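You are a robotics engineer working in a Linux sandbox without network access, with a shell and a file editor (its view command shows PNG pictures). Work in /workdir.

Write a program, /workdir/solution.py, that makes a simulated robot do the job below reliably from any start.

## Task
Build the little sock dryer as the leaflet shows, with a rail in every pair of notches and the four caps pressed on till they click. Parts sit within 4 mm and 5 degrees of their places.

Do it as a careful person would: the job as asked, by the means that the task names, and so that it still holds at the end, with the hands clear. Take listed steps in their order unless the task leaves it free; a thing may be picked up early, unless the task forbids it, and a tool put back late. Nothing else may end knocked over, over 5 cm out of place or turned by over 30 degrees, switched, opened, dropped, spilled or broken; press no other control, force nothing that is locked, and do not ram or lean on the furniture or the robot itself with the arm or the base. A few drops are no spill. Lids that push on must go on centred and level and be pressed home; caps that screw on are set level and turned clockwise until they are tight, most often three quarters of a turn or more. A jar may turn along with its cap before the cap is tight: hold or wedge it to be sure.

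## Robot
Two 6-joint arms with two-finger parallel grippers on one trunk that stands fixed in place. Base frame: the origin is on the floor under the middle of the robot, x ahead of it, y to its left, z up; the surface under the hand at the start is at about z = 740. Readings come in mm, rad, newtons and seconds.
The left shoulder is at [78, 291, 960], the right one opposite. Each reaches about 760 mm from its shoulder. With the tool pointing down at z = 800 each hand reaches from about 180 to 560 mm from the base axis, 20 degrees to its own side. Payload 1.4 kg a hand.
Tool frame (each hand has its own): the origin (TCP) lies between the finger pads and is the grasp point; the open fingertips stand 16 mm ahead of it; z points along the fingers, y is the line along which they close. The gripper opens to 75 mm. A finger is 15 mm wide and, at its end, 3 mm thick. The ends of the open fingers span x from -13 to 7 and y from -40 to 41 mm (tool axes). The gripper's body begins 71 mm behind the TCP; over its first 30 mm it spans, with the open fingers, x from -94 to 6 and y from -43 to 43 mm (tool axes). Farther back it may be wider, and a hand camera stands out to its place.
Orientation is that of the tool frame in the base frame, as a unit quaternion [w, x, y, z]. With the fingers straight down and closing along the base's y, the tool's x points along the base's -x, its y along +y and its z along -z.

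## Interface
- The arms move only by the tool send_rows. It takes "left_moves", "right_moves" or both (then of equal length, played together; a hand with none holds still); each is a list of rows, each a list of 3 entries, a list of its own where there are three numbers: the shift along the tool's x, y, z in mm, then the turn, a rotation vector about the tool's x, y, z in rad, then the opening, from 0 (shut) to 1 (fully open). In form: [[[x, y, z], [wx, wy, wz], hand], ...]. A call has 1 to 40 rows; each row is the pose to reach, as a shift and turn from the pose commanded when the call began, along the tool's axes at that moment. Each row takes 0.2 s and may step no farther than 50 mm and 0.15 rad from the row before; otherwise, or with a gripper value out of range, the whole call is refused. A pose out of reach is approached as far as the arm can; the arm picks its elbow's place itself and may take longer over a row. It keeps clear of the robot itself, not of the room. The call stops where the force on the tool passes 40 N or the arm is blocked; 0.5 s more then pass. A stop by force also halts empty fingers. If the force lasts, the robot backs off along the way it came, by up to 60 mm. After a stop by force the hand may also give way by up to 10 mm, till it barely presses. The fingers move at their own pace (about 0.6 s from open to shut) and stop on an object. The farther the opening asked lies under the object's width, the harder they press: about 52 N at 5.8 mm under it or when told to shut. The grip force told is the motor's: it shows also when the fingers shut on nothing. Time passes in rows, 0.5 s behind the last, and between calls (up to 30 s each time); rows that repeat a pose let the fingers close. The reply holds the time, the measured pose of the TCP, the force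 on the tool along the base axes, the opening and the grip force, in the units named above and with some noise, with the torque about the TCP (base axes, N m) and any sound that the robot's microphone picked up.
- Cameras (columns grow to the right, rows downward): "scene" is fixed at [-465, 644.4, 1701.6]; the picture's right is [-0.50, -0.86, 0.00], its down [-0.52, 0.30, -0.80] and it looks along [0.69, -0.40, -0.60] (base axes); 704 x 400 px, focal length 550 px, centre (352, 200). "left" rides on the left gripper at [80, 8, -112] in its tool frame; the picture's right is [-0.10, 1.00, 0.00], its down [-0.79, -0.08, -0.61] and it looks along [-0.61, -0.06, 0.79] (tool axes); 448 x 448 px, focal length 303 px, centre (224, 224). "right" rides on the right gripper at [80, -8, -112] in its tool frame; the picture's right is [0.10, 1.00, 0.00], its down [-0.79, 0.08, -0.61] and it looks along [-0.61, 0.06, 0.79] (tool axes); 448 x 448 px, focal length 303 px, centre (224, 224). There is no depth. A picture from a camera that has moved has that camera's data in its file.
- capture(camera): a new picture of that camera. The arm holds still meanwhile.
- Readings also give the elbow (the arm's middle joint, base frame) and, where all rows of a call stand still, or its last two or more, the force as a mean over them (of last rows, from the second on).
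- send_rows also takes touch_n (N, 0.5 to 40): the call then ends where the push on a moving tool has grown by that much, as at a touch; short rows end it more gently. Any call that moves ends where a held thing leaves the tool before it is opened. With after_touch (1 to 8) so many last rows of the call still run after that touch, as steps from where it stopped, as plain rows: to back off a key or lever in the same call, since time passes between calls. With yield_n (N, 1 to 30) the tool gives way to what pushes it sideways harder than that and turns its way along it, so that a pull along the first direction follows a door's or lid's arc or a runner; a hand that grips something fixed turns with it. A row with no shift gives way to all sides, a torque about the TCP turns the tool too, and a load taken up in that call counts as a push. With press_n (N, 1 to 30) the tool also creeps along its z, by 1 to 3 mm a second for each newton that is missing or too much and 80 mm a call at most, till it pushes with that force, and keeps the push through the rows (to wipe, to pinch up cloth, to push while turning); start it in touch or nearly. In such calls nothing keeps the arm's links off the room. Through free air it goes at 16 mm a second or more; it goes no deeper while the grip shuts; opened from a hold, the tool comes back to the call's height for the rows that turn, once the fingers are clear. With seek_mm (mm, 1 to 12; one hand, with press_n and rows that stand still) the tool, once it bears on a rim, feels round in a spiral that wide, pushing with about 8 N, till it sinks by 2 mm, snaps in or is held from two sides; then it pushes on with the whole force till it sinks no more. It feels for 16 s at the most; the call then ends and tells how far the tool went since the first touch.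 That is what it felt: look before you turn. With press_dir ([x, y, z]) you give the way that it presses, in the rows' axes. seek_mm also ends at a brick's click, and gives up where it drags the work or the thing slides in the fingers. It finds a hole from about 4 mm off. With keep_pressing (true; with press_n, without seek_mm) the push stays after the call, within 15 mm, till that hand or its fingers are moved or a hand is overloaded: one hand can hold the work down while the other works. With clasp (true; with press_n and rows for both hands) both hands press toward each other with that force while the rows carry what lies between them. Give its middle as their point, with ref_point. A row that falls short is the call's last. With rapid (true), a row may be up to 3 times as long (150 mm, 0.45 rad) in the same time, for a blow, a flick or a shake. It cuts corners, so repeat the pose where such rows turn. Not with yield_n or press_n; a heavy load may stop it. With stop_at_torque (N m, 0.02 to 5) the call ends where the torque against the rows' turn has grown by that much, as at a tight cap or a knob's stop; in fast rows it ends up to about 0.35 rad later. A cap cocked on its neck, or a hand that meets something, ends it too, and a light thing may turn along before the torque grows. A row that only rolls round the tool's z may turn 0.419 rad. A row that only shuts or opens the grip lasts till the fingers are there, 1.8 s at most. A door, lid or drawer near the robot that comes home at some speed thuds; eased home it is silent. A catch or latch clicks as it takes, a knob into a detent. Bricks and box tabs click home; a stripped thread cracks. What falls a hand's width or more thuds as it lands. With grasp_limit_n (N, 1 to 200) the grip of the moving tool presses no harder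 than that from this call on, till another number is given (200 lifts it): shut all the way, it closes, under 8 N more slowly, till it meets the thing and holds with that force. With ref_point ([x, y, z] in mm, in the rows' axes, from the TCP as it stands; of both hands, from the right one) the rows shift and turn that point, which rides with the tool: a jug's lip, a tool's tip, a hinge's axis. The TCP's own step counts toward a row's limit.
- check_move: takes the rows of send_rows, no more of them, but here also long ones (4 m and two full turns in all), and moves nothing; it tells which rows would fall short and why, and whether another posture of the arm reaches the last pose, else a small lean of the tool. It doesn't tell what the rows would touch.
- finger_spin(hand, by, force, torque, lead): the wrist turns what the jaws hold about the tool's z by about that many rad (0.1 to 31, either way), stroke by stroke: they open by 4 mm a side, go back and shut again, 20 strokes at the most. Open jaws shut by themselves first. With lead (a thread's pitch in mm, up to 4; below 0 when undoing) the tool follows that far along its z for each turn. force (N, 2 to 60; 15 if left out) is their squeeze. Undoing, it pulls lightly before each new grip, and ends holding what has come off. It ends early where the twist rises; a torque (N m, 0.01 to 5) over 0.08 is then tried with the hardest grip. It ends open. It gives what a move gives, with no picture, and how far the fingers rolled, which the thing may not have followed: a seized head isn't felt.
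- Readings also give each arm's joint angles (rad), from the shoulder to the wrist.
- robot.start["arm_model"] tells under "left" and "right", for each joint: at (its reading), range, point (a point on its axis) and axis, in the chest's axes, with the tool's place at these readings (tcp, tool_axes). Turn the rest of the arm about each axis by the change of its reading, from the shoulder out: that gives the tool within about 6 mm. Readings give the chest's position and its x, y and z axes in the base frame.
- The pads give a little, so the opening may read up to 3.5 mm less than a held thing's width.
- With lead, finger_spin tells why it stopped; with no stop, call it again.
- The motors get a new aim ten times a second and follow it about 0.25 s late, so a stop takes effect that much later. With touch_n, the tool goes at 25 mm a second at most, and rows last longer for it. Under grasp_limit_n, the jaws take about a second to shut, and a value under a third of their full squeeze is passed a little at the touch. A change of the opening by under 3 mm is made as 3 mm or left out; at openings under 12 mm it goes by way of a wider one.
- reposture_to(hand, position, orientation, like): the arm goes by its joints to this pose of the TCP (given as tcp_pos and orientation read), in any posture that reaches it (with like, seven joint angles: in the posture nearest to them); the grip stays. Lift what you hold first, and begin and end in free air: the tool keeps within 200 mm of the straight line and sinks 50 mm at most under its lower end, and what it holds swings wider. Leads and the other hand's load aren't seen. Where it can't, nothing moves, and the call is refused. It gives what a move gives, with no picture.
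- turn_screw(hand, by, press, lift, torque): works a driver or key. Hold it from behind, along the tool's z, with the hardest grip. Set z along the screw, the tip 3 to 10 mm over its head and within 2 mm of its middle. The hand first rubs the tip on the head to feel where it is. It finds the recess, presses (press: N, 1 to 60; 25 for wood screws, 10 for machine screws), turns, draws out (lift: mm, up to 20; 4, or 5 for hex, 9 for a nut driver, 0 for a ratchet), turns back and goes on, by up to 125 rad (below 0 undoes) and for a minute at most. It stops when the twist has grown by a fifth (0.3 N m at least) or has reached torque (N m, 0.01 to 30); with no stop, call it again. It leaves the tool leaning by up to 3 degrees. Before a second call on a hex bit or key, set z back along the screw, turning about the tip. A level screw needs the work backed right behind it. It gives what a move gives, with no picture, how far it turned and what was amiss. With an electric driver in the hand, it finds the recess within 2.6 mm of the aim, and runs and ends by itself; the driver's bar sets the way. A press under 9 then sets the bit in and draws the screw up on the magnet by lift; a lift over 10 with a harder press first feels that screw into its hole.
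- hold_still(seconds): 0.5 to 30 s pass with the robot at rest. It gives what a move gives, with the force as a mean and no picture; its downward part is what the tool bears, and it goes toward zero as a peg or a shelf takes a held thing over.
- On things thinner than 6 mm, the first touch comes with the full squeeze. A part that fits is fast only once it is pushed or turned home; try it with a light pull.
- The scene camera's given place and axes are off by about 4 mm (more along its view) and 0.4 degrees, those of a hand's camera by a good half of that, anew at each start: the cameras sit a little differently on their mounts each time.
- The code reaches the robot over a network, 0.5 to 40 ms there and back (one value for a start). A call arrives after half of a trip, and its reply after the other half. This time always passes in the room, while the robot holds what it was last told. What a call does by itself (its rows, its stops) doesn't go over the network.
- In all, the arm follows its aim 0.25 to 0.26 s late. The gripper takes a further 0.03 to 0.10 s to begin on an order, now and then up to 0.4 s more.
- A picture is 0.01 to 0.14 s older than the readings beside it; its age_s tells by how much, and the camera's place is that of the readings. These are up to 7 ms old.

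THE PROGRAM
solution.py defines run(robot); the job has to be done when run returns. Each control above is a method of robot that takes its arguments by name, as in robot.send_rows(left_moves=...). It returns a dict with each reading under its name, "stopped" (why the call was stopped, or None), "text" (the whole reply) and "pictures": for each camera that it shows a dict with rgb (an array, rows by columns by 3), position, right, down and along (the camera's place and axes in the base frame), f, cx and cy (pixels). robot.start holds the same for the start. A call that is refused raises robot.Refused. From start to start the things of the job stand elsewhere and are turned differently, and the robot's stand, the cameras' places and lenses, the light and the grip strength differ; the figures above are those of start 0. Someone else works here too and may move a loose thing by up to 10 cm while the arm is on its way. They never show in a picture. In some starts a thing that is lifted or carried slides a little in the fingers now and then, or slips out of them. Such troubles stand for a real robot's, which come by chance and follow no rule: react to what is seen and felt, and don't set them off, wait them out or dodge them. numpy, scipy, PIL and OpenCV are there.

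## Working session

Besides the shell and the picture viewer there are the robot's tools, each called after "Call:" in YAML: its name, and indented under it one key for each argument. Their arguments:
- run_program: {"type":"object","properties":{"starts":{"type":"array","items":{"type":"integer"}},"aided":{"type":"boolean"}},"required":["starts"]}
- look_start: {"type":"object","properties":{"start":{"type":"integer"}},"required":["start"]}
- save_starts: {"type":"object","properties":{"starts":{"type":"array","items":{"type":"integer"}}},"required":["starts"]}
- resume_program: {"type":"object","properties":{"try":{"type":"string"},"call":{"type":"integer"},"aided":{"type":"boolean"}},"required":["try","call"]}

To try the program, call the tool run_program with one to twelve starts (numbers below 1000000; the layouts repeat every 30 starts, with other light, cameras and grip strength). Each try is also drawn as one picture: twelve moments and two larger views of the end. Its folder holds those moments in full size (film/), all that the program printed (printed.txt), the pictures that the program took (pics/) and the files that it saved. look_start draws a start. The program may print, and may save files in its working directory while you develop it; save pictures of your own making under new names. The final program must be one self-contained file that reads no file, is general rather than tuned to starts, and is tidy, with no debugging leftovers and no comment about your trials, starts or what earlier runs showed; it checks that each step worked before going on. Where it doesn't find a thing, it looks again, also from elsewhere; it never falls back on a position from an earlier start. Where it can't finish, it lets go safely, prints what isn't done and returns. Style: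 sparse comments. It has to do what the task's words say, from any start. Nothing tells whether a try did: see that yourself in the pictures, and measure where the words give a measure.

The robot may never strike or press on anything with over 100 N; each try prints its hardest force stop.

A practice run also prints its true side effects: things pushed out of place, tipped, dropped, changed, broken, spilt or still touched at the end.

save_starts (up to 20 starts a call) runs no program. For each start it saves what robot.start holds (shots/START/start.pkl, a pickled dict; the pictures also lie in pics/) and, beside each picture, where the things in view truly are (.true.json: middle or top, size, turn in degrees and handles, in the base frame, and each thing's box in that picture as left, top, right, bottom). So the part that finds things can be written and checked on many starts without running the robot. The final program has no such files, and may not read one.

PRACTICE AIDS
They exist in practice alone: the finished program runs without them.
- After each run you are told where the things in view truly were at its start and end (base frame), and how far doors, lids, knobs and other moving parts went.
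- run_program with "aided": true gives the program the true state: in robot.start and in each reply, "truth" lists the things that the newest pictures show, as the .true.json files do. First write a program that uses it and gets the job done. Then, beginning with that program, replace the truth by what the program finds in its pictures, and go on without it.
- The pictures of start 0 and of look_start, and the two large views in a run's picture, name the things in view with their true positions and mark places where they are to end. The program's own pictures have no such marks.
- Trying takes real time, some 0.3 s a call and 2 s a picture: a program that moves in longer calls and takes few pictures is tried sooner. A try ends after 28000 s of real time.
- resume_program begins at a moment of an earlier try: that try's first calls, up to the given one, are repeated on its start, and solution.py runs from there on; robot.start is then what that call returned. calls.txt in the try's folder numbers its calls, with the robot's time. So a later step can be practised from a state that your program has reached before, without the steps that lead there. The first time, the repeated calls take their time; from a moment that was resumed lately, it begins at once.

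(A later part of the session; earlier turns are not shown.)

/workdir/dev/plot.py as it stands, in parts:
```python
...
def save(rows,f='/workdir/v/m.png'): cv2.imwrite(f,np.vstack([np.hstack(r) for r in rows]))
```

Call:
run_program:
  starts: [211,182,185,186,187,189,191,192,195,196]

```text
start 211: the program ran to its end; ended at 1482 s after 685 calls; force stops 0; side effects: none; picture: runs/029_start211/film.png
truly, at the start (base frame, mm): dryer base middle [497.0, 45.0, 760.0], turned -87.0 degrees; drying rail middle [480.0, 487.0, 771.0], turned -13.0 degrees; drying rail middle [473.0, 458.0, 771.0], turned -13.0 degrees; drying rail middle [466.0, 429.0, 771.0], turned -13.0 degrees; drying rail middle [459.0, 400.0, 771.0], turned -13.0 degrees; drying rail middle [452.0, 370.0, 771.0], turned -13.0 degrees; drying rail middle [445.0, 341.0, 771.0], turned -13.0 degrees; drying rail middle [438.0, 312.0, 771.0], turned -13.0 degrees; drying rail middle [431.0, 283.0, 771.0], turned -13.0 degrees; dryer upright middle [342.0, -370.0, 882.0], turned -86.0 degrees; dryer upright middle [412.0, -370.0, 880.0], turned -83.0 degrees; dryer upright middle [482.0, -370.0, 879.0], turned -85.0 degrees; dryer upright middle [552.0, -368.0, 877.0], turned -87.0 degrees; wide dryer arm middle [444.0, -173.0, 767.0], turned -1.0 degrees; wide dryer arm middle [444.0, -220.0, 767.0], turned 0.0 degrees; narrow dryer arm middle [444.0, -261.0, 767.0], turned 0.0 degrees
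truly, at the end (base frame, mm): dryer base middle [422.0, 54.0, 760.0], turned -55.0 degrees; drying rail middle [422.0, 54.0, 980.0], turned -55.0 degrees; drying rail middle [471.0, 88.0, 980.0], turned -55.0 degrees; drying rail middle [344.0, 0.0, 880.0], turned -55.0 degrees; drying rail middle [374.0, 18.0, 880.0], turned -55.0 degrees; drying rail middle [422.0, 54.0, 880.0], turned -55.0 degrees; drying rail middle [471.0, 89.0, 880.0], turned -55.0 degrees; drying rail middle [502.0, 106.0, 880.0], turned -55.0 degrees; drying rail middle [371.0, 21.0, 980.0], turned -55.0 degrees; dryer upright middle [372.0, 177.0, 873.0], turned -22.0 degrees; dryer upright middle [520.0, -37.0, 873.0], turned -34.0 degrees; dryer upright middle [324.0, 144.0, 873.0], turned -5.0 degrees; dryer upright middle [472.0, -70.0, 873.0], turned -40.0 degrees; wide dryer arm middle [348.0, 160.0, 876.0], turned 35.0 degrees; wide dryer arm middle [496.0, -53.0, 876.0], turned 35.0 degrees; narrow dryer arm middle [496.0, -53.0, 976.0], turned 34.0 degrees
The sock dryer is built.

start 182: the program ran to its end; ended at 1603 s after 716 calls; force stops 0; side effects: none; picture: runs/029_start182/film.png
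truly, at the start (base frame, mm): dryer base middle [623.0, 6.0, 760.0], turned 1.0 degrees; drying rail middle [572.0, 470.0, 771.0], turned -15.0 degrees; drying rail middle [564.0, 441.0, 771.0], turned -15.0 degrees; drying rail middle [556.0, 412.0, 771.0], turned -15.0 degrees; drying rail middle [549.0, 382.0, 771.0], turned -15.0 degrees; drying rail middle [541.0, 353.0, 771.0], turned -15.0 degrees; drying rail middle [534.0, 324.0, 771.0], turned -15.0 degrees; drying rail middle [526.0, 295.0, 771.0], turned -15.0 degrees; drying rail middle [518.0, 266.0, 771.0], turned -15.0 degrees; dryer upright middle [440.0, -370.0, 876.0], turned -90.0 degrees; dryer upright middle [510.0, -370.0, 876.0], turned -90.0 degrees; dryer upright middle [580.0, -370.0, 876.0], turned -90.0 degrees; dryer upright middle [650.0, -370.0, 876.0], turned -90.0 degrees; wide dryer arm middle [545.0, -175.0, 764.0], turned 0.0 degrees; wide dryer arm middle [530.0, -234.0, 764.0], turned 177.0 degrees; narrow dryer arm middle [701.0, -338.0, 764.0], turned 95.0 degrees
truly, at the end (base frame, mm): dryer base middle [495.0, 55.0, 760.0], turned -65.0 degrees; drying rail middle [581.0, 96.0, 880.0], turned -65.0 degrees; drying rail middle [409.0, 15.0, 880.0], turned -65.0 degrees; drying rail middle [549.0, 82.0, 980.0], turned -65.0 degrees; drying rail middle [440.0, 30.0, 880.0], turned -65.0 degrees; drying rail middle [549.0, 82.0, 880.0], turned -65.0 degrees; drying rail middle [495.0, 56.0, 880.0], turned -65.0 degrees; drying rail middle [495.0, 55.0, 980.0], turned -65.0 degrees; drying rail middle [441.0, 31.0, 980.0], turned -65.0 degrees; dryer upright middle [466.0, 185.0, 873.0], turned -35.0 degrees; dryer upright middle [413.0, 161.0, 873.0], turned -18.0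 degrees; dryer upright middle [577.0, -50.0, 873.0], turned -65.0 degrees; dryer upright middle [524.0, -74.0, 873.0], turned -64.0 degrees; wide dryer arm middle [440.0, 173.0, 876.0], turned 25.0 degrees; wide dryer arm middle [551.0, -62.0, 876.0], turned -155.0 degrees; narrow dryer arm middle [551.0, -62.0, 976.0], turned 25.0 degrees
The sock dryer is built.

start 185: the program ran to its end; ended at 1794 s after 800 calls; force stops 0; side effects: none; picture: runs/029_start185/film.png
truly, at the start (base frame, mm): dryer base middle [598.0, 38.0, 760.0], turned 2.0 degrees; drying rail middle [493.0, 446.0, 771.0], turned 14.0 degrees; drying rail middle [500.0, 417.0, 771.0], turned 14.0 degrees; drying rail middle [507.0, 387.0, 771.0], turned 14.0 degrees; drying rail middle [514.0, 358.0, 771.0], turned 14.0 degrees; drying rail middle [521.0, 329.0, 771.0], turned 14.0 degrees; drying rail middle [528.0, 300.0, 771.0], turned 14.0 degrees; drying rail middle [535.0, 271.0, 771.0], turned 14.0 degrees; drying rail middle [542.0, 242.0, 771.0], turned 14.0 degrees; dryer upright middle [440.0, -370.0, 876.0], turned -90.0 degrees; dryer upright middle [510.0, -370.0, 876.0], turned -90.0 degrees; dryer upright middle [580.0, -370.0, 876.0], turned -90.0 degrees; dryer upright middle [650.0, -370.0, 876.0], turned -90.0 degrees; wide dryer arm middle [697.0, -137.0, 762.0], turned 21.0 degrees; wide dryer arm middle [545.0, -218.0, 764.0], turned 0.0 degrees; narrow dryer arm middle [545.0, -261.0, 764.0], turned 0.0 degrees
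truly, at the end (base frame, mm): dryer base middle [522.0, 3.0, 760.0], turned -23.0 degrees; drying rail middle [562.0, 90.0, 880.0], turned -23.0 degrees; drying rail middle [500.0, -53.0, 880.0], turned -23.0 degrees; drying rail middle [523.0, 3.0, 880.0], turned -23.0 degrees; drying rail middle [500.0, -53.0, 980.0], turned -23.0 degrees; drying rail middle [545.0, 58.0, 980.0], turned -23.0 degrees; drying rail middle [521.0, 3.0, 980.0], turned -23.0 degrees; drying rail middle [546.0, 58.0, 880.0], turned -23.0 degrees; drying rail middle [484.0, -84.0, 880.0], turned -23.0 degrees; dryer upright middle [653.0, -22.0, 873.0], turned -55.0 degrees; dryer upright middle [630.0, -75.0, 873.0], turned -54.0 degrees; dryer upright middle [414.0, 81.0, 873.0], turned -23.0 degrees; dryer upright middle [392.0, 28.0, 873.0], turned -37.0 degrees; wide dryer arm middle [403.0, 54.0, 876.0], turned 67.0 degrees; wide dryer arm middle [642.0, -48.0, 876.0], turned 66.0 degrees; narrow dryer arm middle [642.0, -48.0, 976.0], turned 67.0 degrees
The sock dryer is built.

start 186: the program ran to its end; ended at 1541 s after 690 calls; force stops 0; side effects: none; picture: runs/029_start186/film.png
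truly, at the start (base frame, mm): dryer base middle [589.0, 72.0, 760.0], turned 96.0 degrees; drying rail middle [460.0, 529.0, 771.0], turned 21.0 degrees; drying rail middle [471.0, 501.0, 771.0], turned 21.0 degrees; drying rail middle [482.0, 473.0, 771.0], turned 21.0 degrees; drying rail middle [492.0, 445.0, 771.0], turned 21.0 degrees; drying rail middle [503.0, 417.0, 771.0], turned 21.0 degrees; drying rail middle [514.0, 389.0, 771.0], turned 21.0 degrees; drying rail middle [524.0, 361.0, 771.0], turned 21.0 degrees; drying rail middle [535.0, 332.0, 771.0], turned 21.0 degrees; dryer upright middle [390.0, -320.0, 876.0], turned -90.0 degrees; dryer upright middle [460.0, -320.0, 876.0], turned -90.0 degrees; dryer upright middle [530.0, -320.0, 876.0], turned -90.0 degrees; dryer upright middle [600.0, -320.0, 876.0], turned -90.0 degrees; wide dryer arm middle [495.0, -125.0, 764.0], turned 0.0 degrees; wide dryer arm middle [495.0, -168.0, 764.0], turned 0.0 degrees; narrow dryer arm middle [495.0, -211.0, 764.0], turned 0.0 degrees
truly, at the end (base frame, mm): dryer base middle [466.0, 100.0, 760.0], turned 108.0 degrees; drying rail middle [523.0, 118.0, 880.0], turned -72.0 degrees; drying rail middle [466.0, 100.0, 880.0], turned -72.0 degrees; drying rail middle [556.0, 129.0, 880.0], turned -72.0 degrees; drying rail middle [408.0, 84.0, 880.0], turned -72.0 degrees; drying rail middle [375.0, 71.0, 880.0], turned -72.0 degrees; drying rail middle [523.0, 118.0, 980.0], turned -72.0 degrees; drying rail middle [466.0, 100.0, 980.0], turned -72.0 degrees; drying rail middle [409.0, 81.0, 980.0], turned -72.0 degrees; dryer upright middle [453.0, 232.0, 873.0], turned 3.0 degrees; dryer upright middle [398.0, 215.0, 873.0], turned -28.0 degrees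; dryer upright middle [533.0, -15.0, 873.0], turned -57.0 degrees; dryer upright middle [478.0, -33.0, 873.0], turned -58.0 degrees; wide dryer arm middle [426.0, 223.0, 876.0], turned 18.0 degrees; wide dryer arm middle [506.0, -24.0, 876.0], turned 18.0 degrees; narrow dryer arm middle [506.0, -24.0, 976.0], turned 18.0 degrees
The sock dryer is built.

start 187: the program ran to its end; ended at 1399 s after 637 calls; force stops 0; side effects: none; picture: runs/029_start187/film.png
truly, at the start (base frame, mm): dryer base middle [488.0, 109.0, 760.0], turned -24.0 degrees; drying rail middle [439.0, 607.0, 771.0], turned -2.0 degrees; drying rail middle [438.0, 577.0, 771.0], turned -2.0 degrees; drying rail middle [438.0, 547.0, 771.0], turned -2.0 degrees; drying rail middle [437.0, 517.0, 771.0], turned -2.0 degrees; drying rail middle [436.0, 487.0, 771.0], turned -2.0 degrees; drying rail middle [435.0, 457.0, 771.0], turned -2.0 degrees; drying rail middle [434.0, 427.0, 771.0], turned -2.0 degrees; drying rail middle [434.0, 397.0, 771.0], turned -2.0 degrees; dryer upright middle [340.0, -320.0, 876.0], turned -90.0 degrees; dryer upright middle [410.0, -320.0, 876.0], turned -90.0 degrees; dryer upright middle [480.0, -320.0, 876.0], turned -90.0 degrees; dryer upright middle [550.0, -320.0, 876.0], turned -90.0 degrees; wide dryer arm middle [445.0, -125.0, 764.0], turned 0.0 degrees; wide dryer arm middle [591.0, -169.0, 764.0], turned -1.0 degrees; narrow dryer arm middle [445.0, -211.0, 764.0], turned 0.0 degrees
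truly, at the end (base frame, mm): dryer base middle [419.0, 93.0, 760.0], turned -52.0 degrees; drying rail middle [344.0, 34.0, 880.0], turned -52.0 degrees; drying rail middle [418.0, 93.0, 980.0], turned -52.0 degrees; drying rail middle [371.0, 56.0, 880.0], turned -52.0 degrees; drying rail middle [466.0, 130.0, 980.0], turned -52.0 degrees; drying rail middle [371.0, 56.0, 980.0], turned -52.0 degrees; drying rail middle [418.0, 94.0, 880.0], turned -52.0 degrees; drying rail middle [466.0, 130.0, 880.0], turned -52.0 degrees; drying rail middle [494.0, 151.0, 880.0], turned -52.0 degrees; dryer upright middle [362.0, 213.0, 873.0], turned -97.0 degrees; dryer upright middle [522.0, 8.0, 873.0], turned -53.0 degrees; dryer upright middle [316.0, 177.0, 873.0], turned -21.0 degrees; dryer upright middle [476.0, -28.0, 873.0], turned -52.0 degrees; wide dryer arm middle [499.0, -10.0, 876.0], turned 38.0 degrees; wide dryer arm middle [339.0, 195.0, 876.0], turned 38.0 degrees; narrow dryer arm middle [339.0, 195.0, 976.0], turned 38.0 degrees
The sock dryer is built.

start 189: the program ran to its end; ended at 1548 s after 690 calls; force stops 0; side effects: none; picture: runs/029_start189/film.png
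truly, at the start (base frame, mm): dryer base middle [518.0, 142.0, 760.0], turned 85.0 degrees; drying rail middle [465.0, 609.0, 771.0], turned -17.0 degrees; drying rail middle [457.0, 580.0, 771.0], turned -17.0 degrees; drying rail middle [448.0, 552.0, 771.0], turned -17.0 degrees; drying rail middle [440.0, 523.0, 771.0], turned -17.0 degrees; drying rail middle [431.0, 494.0, 771.0], turned -17.0 degrees; drying rail middle [423.0, 465.0, 771.0], turned -17.0 degrees; drying rail middle [414.0, 437.0, 771.0], turned -17.0 degrees; drying rail middle [405.0, 408.0, 771.0], turned -17.0 degrees; dryer upright middle [340.0, -270.0, 876.0], turned -91.0 degrees; dryer upright middle [410.0, -270.0, 876.0], turned -90.0 degrees; dryer upright middle [480.0, -270.0, 876.0], turned -90.0 degrees; dryer upright middle [550.0, -270.0, 876.0], turned -90.0 degrees; wide dryer arm middle [601.0, -208.0, 764.0], turned -99.0 degrees; wide dryer arm middle [445.0, -118.0, 764.0], turned 0.0 degrees; narrow dryer arm middle [445.0, -161.0, 764.0], turned 0.0 degrees
truly, at the end (base frame, mm): dryer base middle [419.0, 139.0, 760.0], turned 131.0 degrees; drying rail middle [491.0, 201.0, 880.0], turned -49.0 degrees; drying rail middle [465.0, 178.0, 880.0], turned -49.0 degrees; drying rail middle [420.0, 138.0, 880.0], turned -49.0 degrees; drying rail middle [464.0, 178.0, 980.0], turned -49.0 degrees; drying rail middle [419.0, 139.0, 980.0], turned -49.0 degrees; drying rail middle [374.0, 99.0, 880.0], turned -49.0 degrees; drying rail middle [348.0, 76.0, 880.0], turned -49.0 degrees; drying rail middle [375.0, 98.0, 980.0], turned -49.0 degrees; dryer upright middle [355.0, 255.0, 873.0], turned -81.0 degrees; dryer upright middle [526.0, 60.0, 873.0], turned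 -49.0 degrees; dryer upright middle [311.0, 218.0, 873.0], turned -17.0 degrees; dryer upright middle [483.0, 22.0, 873.0], turned -49.0 degrees; wide dryer arm middle [505.0, 41.0, 876.0], turned -139.0 degrees; wide dryer arm middle [333.0, 237.0, 876.0], turned 41.0 degrees; narrow dryer arm middle [333.0, 237.0, 976.0], turned 41.0 degrees
The sock dryer is built.

start 191: the program ran to its end; ended at 1430 s after 649 calls; force stops 0; side effects: none; picture: runs/029_start191/film.png
truly, at the start (base frame, mm): dryer base middle [508.0, 166.0, 760.0], turned 84.0 degrees; drying rail middle [470.0, 601.0, 771.0], turned 6.0 degrees; drying rail middle [473.0, 571.0, 771.0], turned 6.0 degrees; drying rail middle [476.0, 541.0, 771.0], turned 6.0 degrees; drying rail middle [479.0, 512.0, 771.0], turned 6.0 degrees; drying rail middle [481.0, 482.0, 771.0], turned 6.0 degrees; drying rail middle [484.0, 452.0, 771.0], turned 6.0 degrees; drying rail middle [487.0, 422.0, 771.0], turned 6.0 degrees; drying rail middle [490.0, 392.0, 771.0], turned 6.0 degrees; dryer upright middle [340.0, -270.0, 876.0], turned -90.0 degrees; dryer upright middle [410.0, -270.0, 876.0], turned -90.0 degrees; dryer upright middle [480.0, -270.0, 876.0], turned -90.0 degrees; dryer upright middle [550.0, -270.0, 876.0], turned -90.0 degrees; wide dryer arm middle [445.0, -75.0, 764.0], turned 0.0 degrees; wide dryer arm middle [445.0, -118.0, 764.0], turned 0.0 degrees; narrow dryer arm middle [445.0, -161.0, 764.0], turned 0.0 degrees
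truly, at the end (base frame, mm): dryer base middle [414.0, 123.0, 760.0], turned 151.0 degrees; drying rail middle [414.0, 123.0, 880.0], turned -29.0 degrees; drying rail middle [442.0, 176.0, 980.0], turned -29.0 degrees; drying rail middle [385.0, 70.0, 980.0], turned -29.0 degrees; drying rail middle [412.0, 124.0, 980.0], turned -29.0 degrees; drying rail middle [383.0, 72.0, 880.0], turned -29.0 degrees; drying rail middle [367.0, 40.0, 880.0], turned -29.0 degrees; drying rail middle [443.0, 175.0, 880.0], turned -29.0 degrees; drying rail middle [459.0, 206.0, 880.0], turned -29.0 degrees; dryer upright middle [541.0, 85.0, 873.0], turned -60.0 degrees; dryer upright middle [314.0, 211.0, 873.0], turned -104.0 degrees; dryer upright middle [513.0, 35.0, 873.0], turned -59.0 degrees; dryer upright middle [286.0, 161.0, 873.0], turned -29.0 degrees; wide dryer arm middle [300.0, 186.0, 876.0], turned 61.0 degrees; wide dryer arm middle [527.0, 60.0, 876.0], turned 61.0 degrees; narrow dryer arm middle [528.0, 60.0, 976.0], turned 61.0 degrees
The sock dryer is built.

start 192: the program ran to its end; ended at 1509 s after 703 calls; force stops 0; side effects: none; picture: runs/029_start192/film.png
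truly, at the start (base frame, mm): dryer base middle [534.0, 86.0, 760.0], turned 90.0 degrees; drying rail middle [559.0, 553.0, 771.0], turned -10.0 degrees; drying rail middle [554.0, 523.0, 771.0], turned -10.0 degrees; drying rail middle [549.0, 494.0, 771.0], turned -10.0 degrees; drying rail middle [543.0, 464.0, 771.0], turned -10.0 degrees; drying rail middle [538.0, 434.0, 771.0], turned -10.0 degrees; drying rail middle [533.0, 405.0, 771.0], turned -10.0 degrees; drying rail middle [528.0, 375.0, 771.0], turned -10.0 degrees; drying rail middle [522.0, 346.0, 771.0], turned -10.0 degrees; dryer upright middle [390.0, -320.0, 876.0], turned -90.0 degrees; dryer upright middle [460.0, -320.0, 876.0], turned -90.0 degrees; dryer upright middle [530.0, -320.0, 876.0], turned -90.0 degrees; dryer upright middle [600.0, -320.0, 876.0], turned -90.0 degrees; wide dryer arm middle [495.0, -125.0, 764.0], turned 0.0 degrees; wide dryer arm middle [495.0, -168.0, 764.0], turned 0.0 degrees; narrow dryer arm middle [495.0, -211.0, 764.0], turned 0.0 degrees
truly, at the end (base frame, mm): dryer base middle [482.0, 83.0, 760.0], turned 138.0 degrees; drying rail middle [442.0, 38.0, 980.0], turned -42.0 degrees; drying rail middle [522.0, 127.0, 980.0], turned -42.0 degrees; drying rail middle [523.0, 126.0, 880.0], turned -42.0 degrees; drying rail middle [482.0, 83.0, 980.0], turned -42.0 degrees; drying rail middle [418.0, 13.0, 880.0], turned -43.0 degrees; drying rail middle [442.0, 38.0, 880.0], turned -43.0 degrees; drying rail middle [483.0, 82.0, 880.0], turned -43.0 degrees; drying rail middle [547.0, 152.0, 880.0], turned -43.0 degrees; dryer upright middle [598.0, 16.0, 873.0], turned -79.0 degrees; dryer upright middle [406.0, 192.0, 873.0], turned -42.0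 degrees; dryer upright middle [558.0, -27.0, 873.0], turned -54.0 degrees; dryer upright middle [367.0, 149.0, 873.0], turned -29.0 degrees; wide dryer arm middle [578.0, -5.0, 876.0], turned 48.0 degrees; wide dryer arm middle [386.0, 170.0, 876.0], turned 48.0 degrees; narrow dryer arm middle [578.0, -5.0, 976.0], turned 48.0 degrees
The sock dryer is built.

start 195: the program ran to its end; ended at 1451 s after 662 calls; force stops 0; side effects: none; picture: runs/029_start195/film.png
truly, at the start (base frame, mm): dryer base middle [546.0, 12.0, 760.0], turned -100.0 degrees; drying rail middle [524.0, 505.0, 771.0], turned -2.0 degrees; drying rail middle [524.0, 475.0, 771.0], turned -2.0 degrees; drying rail middle [523.0, 445.0, 771.0], turned -2.0 degrees; drying rail middle [522.0, 415.0, 771.0], turned -2.0 degrees; drying rail middle [521.0, 385.0, 771.0], turned -2.0 degrees; drying rail middle [520.0, 355.0, 771.0], turned -2.0 degrees; drying rail middle [520.0, 325.0, 771.0], turned -2.0 degrees; drying rail middle [519.0, 295.0, 771.0], turned -2.0 degrees; dryer upright middle [409.0, -428.0, 876.0], turned -85.0 degrees; dryer upright middle [478.0, -422.0, 876.0], turned -85.0 degrees; dryer upright middle [548.0, -416.0, 876.0], turned -85.0 degrees; dryer upright middle [618.0, -410.0, 876.0], turned -85.0 degrees; wide dryer arm middle [496.0, -225.0, 764.0], turned 5.0 degrees; wide dryer arm middle [500.0, -267.0, 764.0], turned 5.0 degrees; narrow dryer arm middle [504.0, -310.0, 764.0], turned 5.0 degrees
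truly, at the end (base frame, mm): dryer base middle [452.0, 10.0, 760.0], turned -55.0 degrees; drying rail middle [451.0, 12.0, 980.0], turned -55.0 degrees; drying rail middle [502.0, 44.0, 880.0], turned -55.0 degrees; drying rail middle [502.0, 44.0, 980.0], turned -55.0 degrees; drying rail middle [404.0, -25.0, 980.0], turned -55.0 degrees; drying rail middle [374.0, -43.0, 880.0], turned -55.0 degrees; drying rail middle [404.0, -25.0, 880.0], turned -55.0 degrees; drying rail middle [452.0, 10.0, 880.0], turned -55.0 degrees; drying rail middle [530.0, 65.0, 880.0], turned -55.0 degrees; dryer upright middle [402.0, 133.0, 873.0], turned -10.0 degrees; dryer upright middle [551.0, -80.0, 873.0], turned -55.0 degrees; dryer upright middle [354.0, 100.0, 873.0], turned -24.0 degrees; dryer upright middle [503.0, -114.0, 873.0], turned -55.0 degrees; wide dryer arm middle [527.0, -97.0, 876.0], turned 35.0 degrees; wide dryer arm middle [378.0, 117.0, 876.0], turned 34.0 degrees; narrow dryer arm middle [378.0, 117.0, 976.0], turned 34.0 degrees
The sock dryer is built.

start 196: the program ran to its end; ended at 1516 s after 676 calls; force stops 0; side effects: none; picture: runs/029_start196/film.png
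truly, at the start (base frame, mm): dryer base middle [538.0, 38.0, 760.0], turned -88.0 degrees; drying rail middle [414.0, 480.0, 771.0], turned 2.0 degrees; drying rail middle [415.0, 450.0, 771.0], turned 2.0 degrees; drying rail middle [416.0, 420.0, 771.0], turned 2.0 degrees; drying rail middle [417.0, 390.0, 771.0], turned 2.0 degrees; drying rail middle [418.0, 360.0, 771.0], turned 2.0 degrees; drying rail middle [419.0, 330.0, 771.0], turned 2.0 degrees; drying rail middle [420.0, 300.0, 771.0], turned 2.0 degrees; drying rail middle [421.0, 270.0, 771.0], turned 2.0 degrees; dryer upright middle [340.0, -370.0, 876.0], turned -90.0 degrees; dryer upright middle [410.0, -370.0, 876.0], turned -90.0 degrees; dryer upright middle [480.0, -370.0, 876.0], turned -90.0 degrees; dryer upright middle [550.0, -370.0, 876.0], turned -90.0 degrees; wide dryer arm middle [453.0, -128.0, 753.0], turned -1.0 degrees; wide dryer arm middle [445.0, -218.0, 764.0], turned 0.0 degrees; narrow dryer arm middle [609.0, -284.0, 764.0], turned -176.0 degrees
truly, at the end (base frame, mm): dryer base middle [370.0, 70.0, 760.0], turned -80.0 degrees; drying rail middle [370.0, 71.0, 880.0], turned -80.0 degrees; drying rail middle [311.0, 61.0, 880.0], turned -80.0 degrees; drying rail middle [370.0, 71.0, 980.0], turned -80.0 degrees; drying rail middle [276.0, 55.0, 880.0], turned -80.0 degrees; drying rail middle [430.0, 80.0, 980.0], turned -80.0 degrees; drying rail middle [429.0, 80.0, 880.0], turned -80.0 degrees; drying rail middle [464.0, 84.0, 880.0], turned -80.0 degrees; drying rail middle [311.0, 60.0, 980.0], turned -80.0 degrees; dryer upright middle [377.0, 203.0, 873.0], turned -34.0 degrees; dryer upright middle [320.0, 193.0, 873.0], turned -22.0 degrees;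 dryer upright middle [421.0, -53.0, 873.0], turned -34.0 degrees; dryer upright middle [364.0, -63.0, 873.0], turned -33.0 degrees; wide dryer arm middle [348.0, 198.0, 876.0], turned 9.0 degrees; wide dryer arm middle [392.0, -58.0, 876.0], turned 10.0 degrees; narrow dryer arm middle [349.0, 198.0, 976.0], turned -170.0 degrees
The sock dryer is built.
```

```bash
cd /workdir; ls runs | tail -30; cmp solution.py runs/029_built.py && echo same; wc -l solution.py; ls runs/029_start211; ls runs/029_start211/film
```

```text
027_start154
027_start160
027_start163
027_start164
027_start166
027_start167
027_start175
027_start178
028_src
028_start180
028_start184
028_start188
028_start190
028_start193
028_start194
028_start197
028_start202
028_start205
029_built.py
029_src
029_start182
029_start185
029_start186
029_start187
029_start189
029_start191
029_start192
029_start195
029_start196
029_start211
same
2596 solution.py
calls.txt
film
film.png
pics
printed.txt
solution.py
00_0s.png
01_36s.png
02_99s.png
03_171s.png
04_245s.png
05_347s.png
06_479s.png
07_676s.png
08_891s.png
09_1108s.png
10_1297s.png
11_1482s.png
```

```bash
cd /workdir; for d in runs/029_start*; do echo "== $d"; cat $d/printed.txt | tail -5; wc -l $d/calls.txt; tail -1 $d/calls.txt | cut -c1-200; done
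```

```text
== runs/029_start182
The sock dryer is built.
716 runs/029_start182/calls.txt
716 1602.7 s send_rows
== runs/029_start185
The sock dryer is built.
800 runs/029_start185/calls.txt
800 1793.7 s send_rows
== runs/029_start186
The sock dryer is built.
690 runs/029_start186/calls.txt
690 1540.9 s send_rows
== runs/029_start187
The sock dryer is built.
637 runs/029_start187/calls.txt
637 1399.2 s send_rows
== runs/029_start189
The sock dryer is built.
690 runs/029_start189/calls.txt
690 1548.3 s send_rows
== runs/029_start191
The sock dryer is built.
649 runs/029_start191/calls.txt
649 1430.2 s send_rows
== runs/029_start192
The sock dryer is built.
703 runs/029_start192/calls.txt
703 1509.4 s send_rows
== runs/029_start195
The sock dryer is built.
662 runs/029_start195/calls.txt
662 1450.6 s send_rows
== runs/029_start196
The sock dryer is built.
676 runs/029_start196/calls.txt
676 1516.3 s send_rows
== runs/029_start211
The sock dryer is built.
685 runs/029_start211/calls.txt
685 1481.8 s send_rows
```

View /workdir/runs/029_start211/film.png

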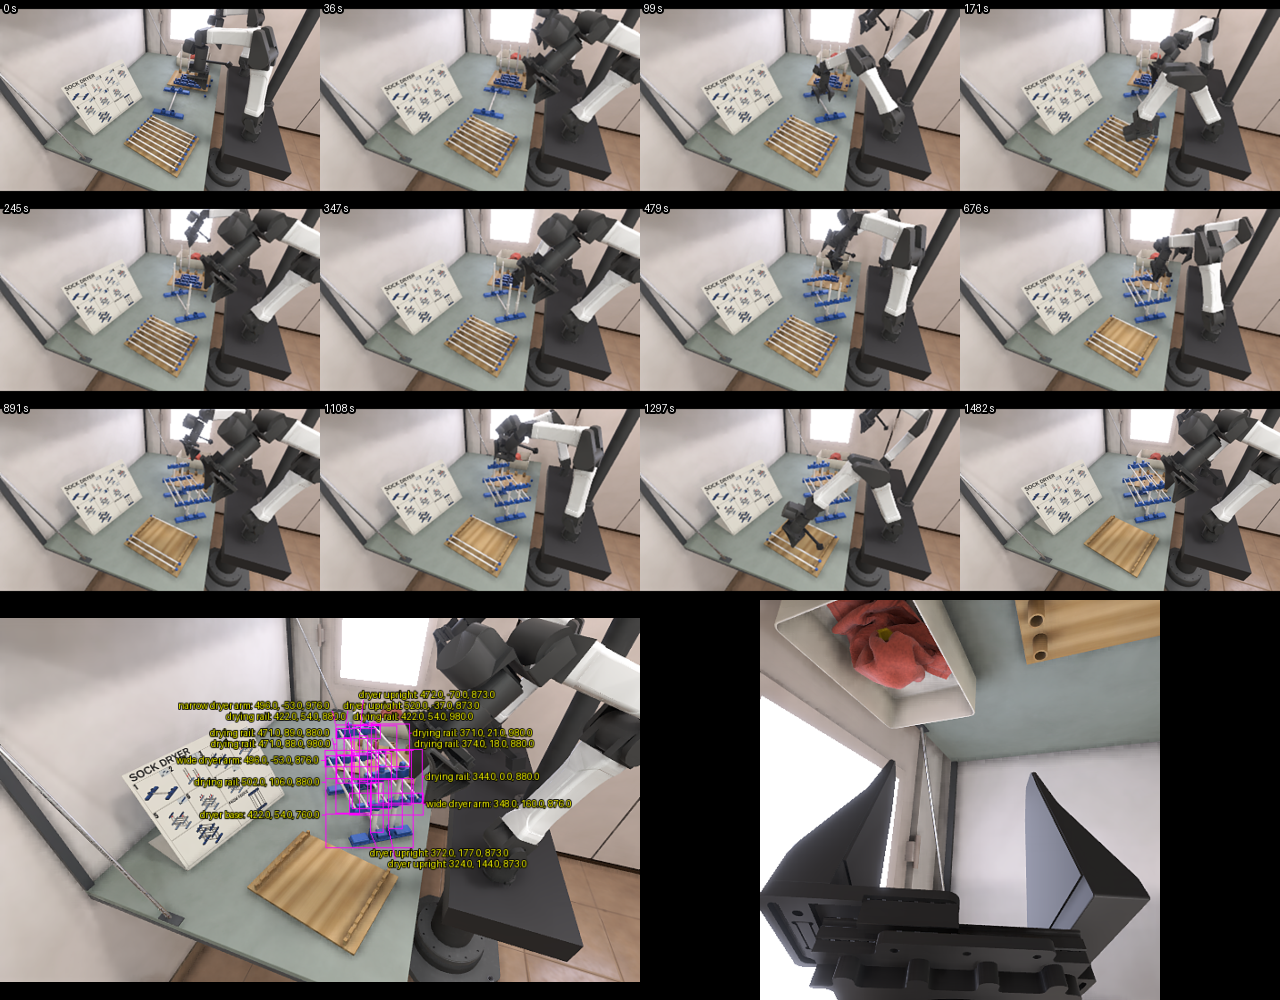

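```bash
cd /workdir; python3 -c "
from PIL import Image
im=Image.open('runs/029_start211/film.png'); print(im.size)
im=Image.open('runs/029_start211/film/11_1482s.png'); print(im.size)
"; ls runs/029_start211/pics | tail -8; head -5 runs/029_start211/calls.txt; cut -d' ' -f4- runs/029_start*/calls.txt | sort | uniq -c
```

```text
(1280, 1000)
(640, 400)
734_left.json
734_left.png
736_left.json
736_left.png
738_left.json
738_left.png
741_left.json
741_left.png
1 1.0 s reposture_to
2 2.5 s send_rows
3 6.9 s send_rows
4 7.7 s reposture_to
5 9.2 s send_rows
   1621 capture
     46 reposture_to
   5241 send_rows
```

```bash
cd /workdir; cat > /tmp/mont.py <<'E'
import glob,os,sys
from PIL import Image, ImageDraw
run=sys.argv[1]
ds=sorted(glob.glob(f'runs/{run}_start*'))
W=Image.new('RGB',(640*3,400*4))
for i,d in enumerate(ds):
    f=sorted(glob.glob(d+'/film/*.png'))[-1]
    im=Image.open(f).convert('RGB'); ImageDraw.Draw(im).text((5,5),d[-3:],fill='red')
    W.paste(im,((i%3)*640,(i//3)*400))
W.save('v/end.png')
W=Image.new('RGB',(448*4,448*3))
for i,d in enumerate(ds):
    fs=sorted(glob.glob(d+'/pics/*.png'))
    fs=[f for f in fs if 'scene' not in f]
    im=Image.open(fs[-1]).convert('RGB'); ImageDraw.Draw(im).text((5,5),d[-3:],fill='red')
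    W.paste(im,((i%4)*448,(i//4)*448))
W.save('v/endh.png')
E
python3 /tmp/mont.py 029
```

```text
(no output)
```

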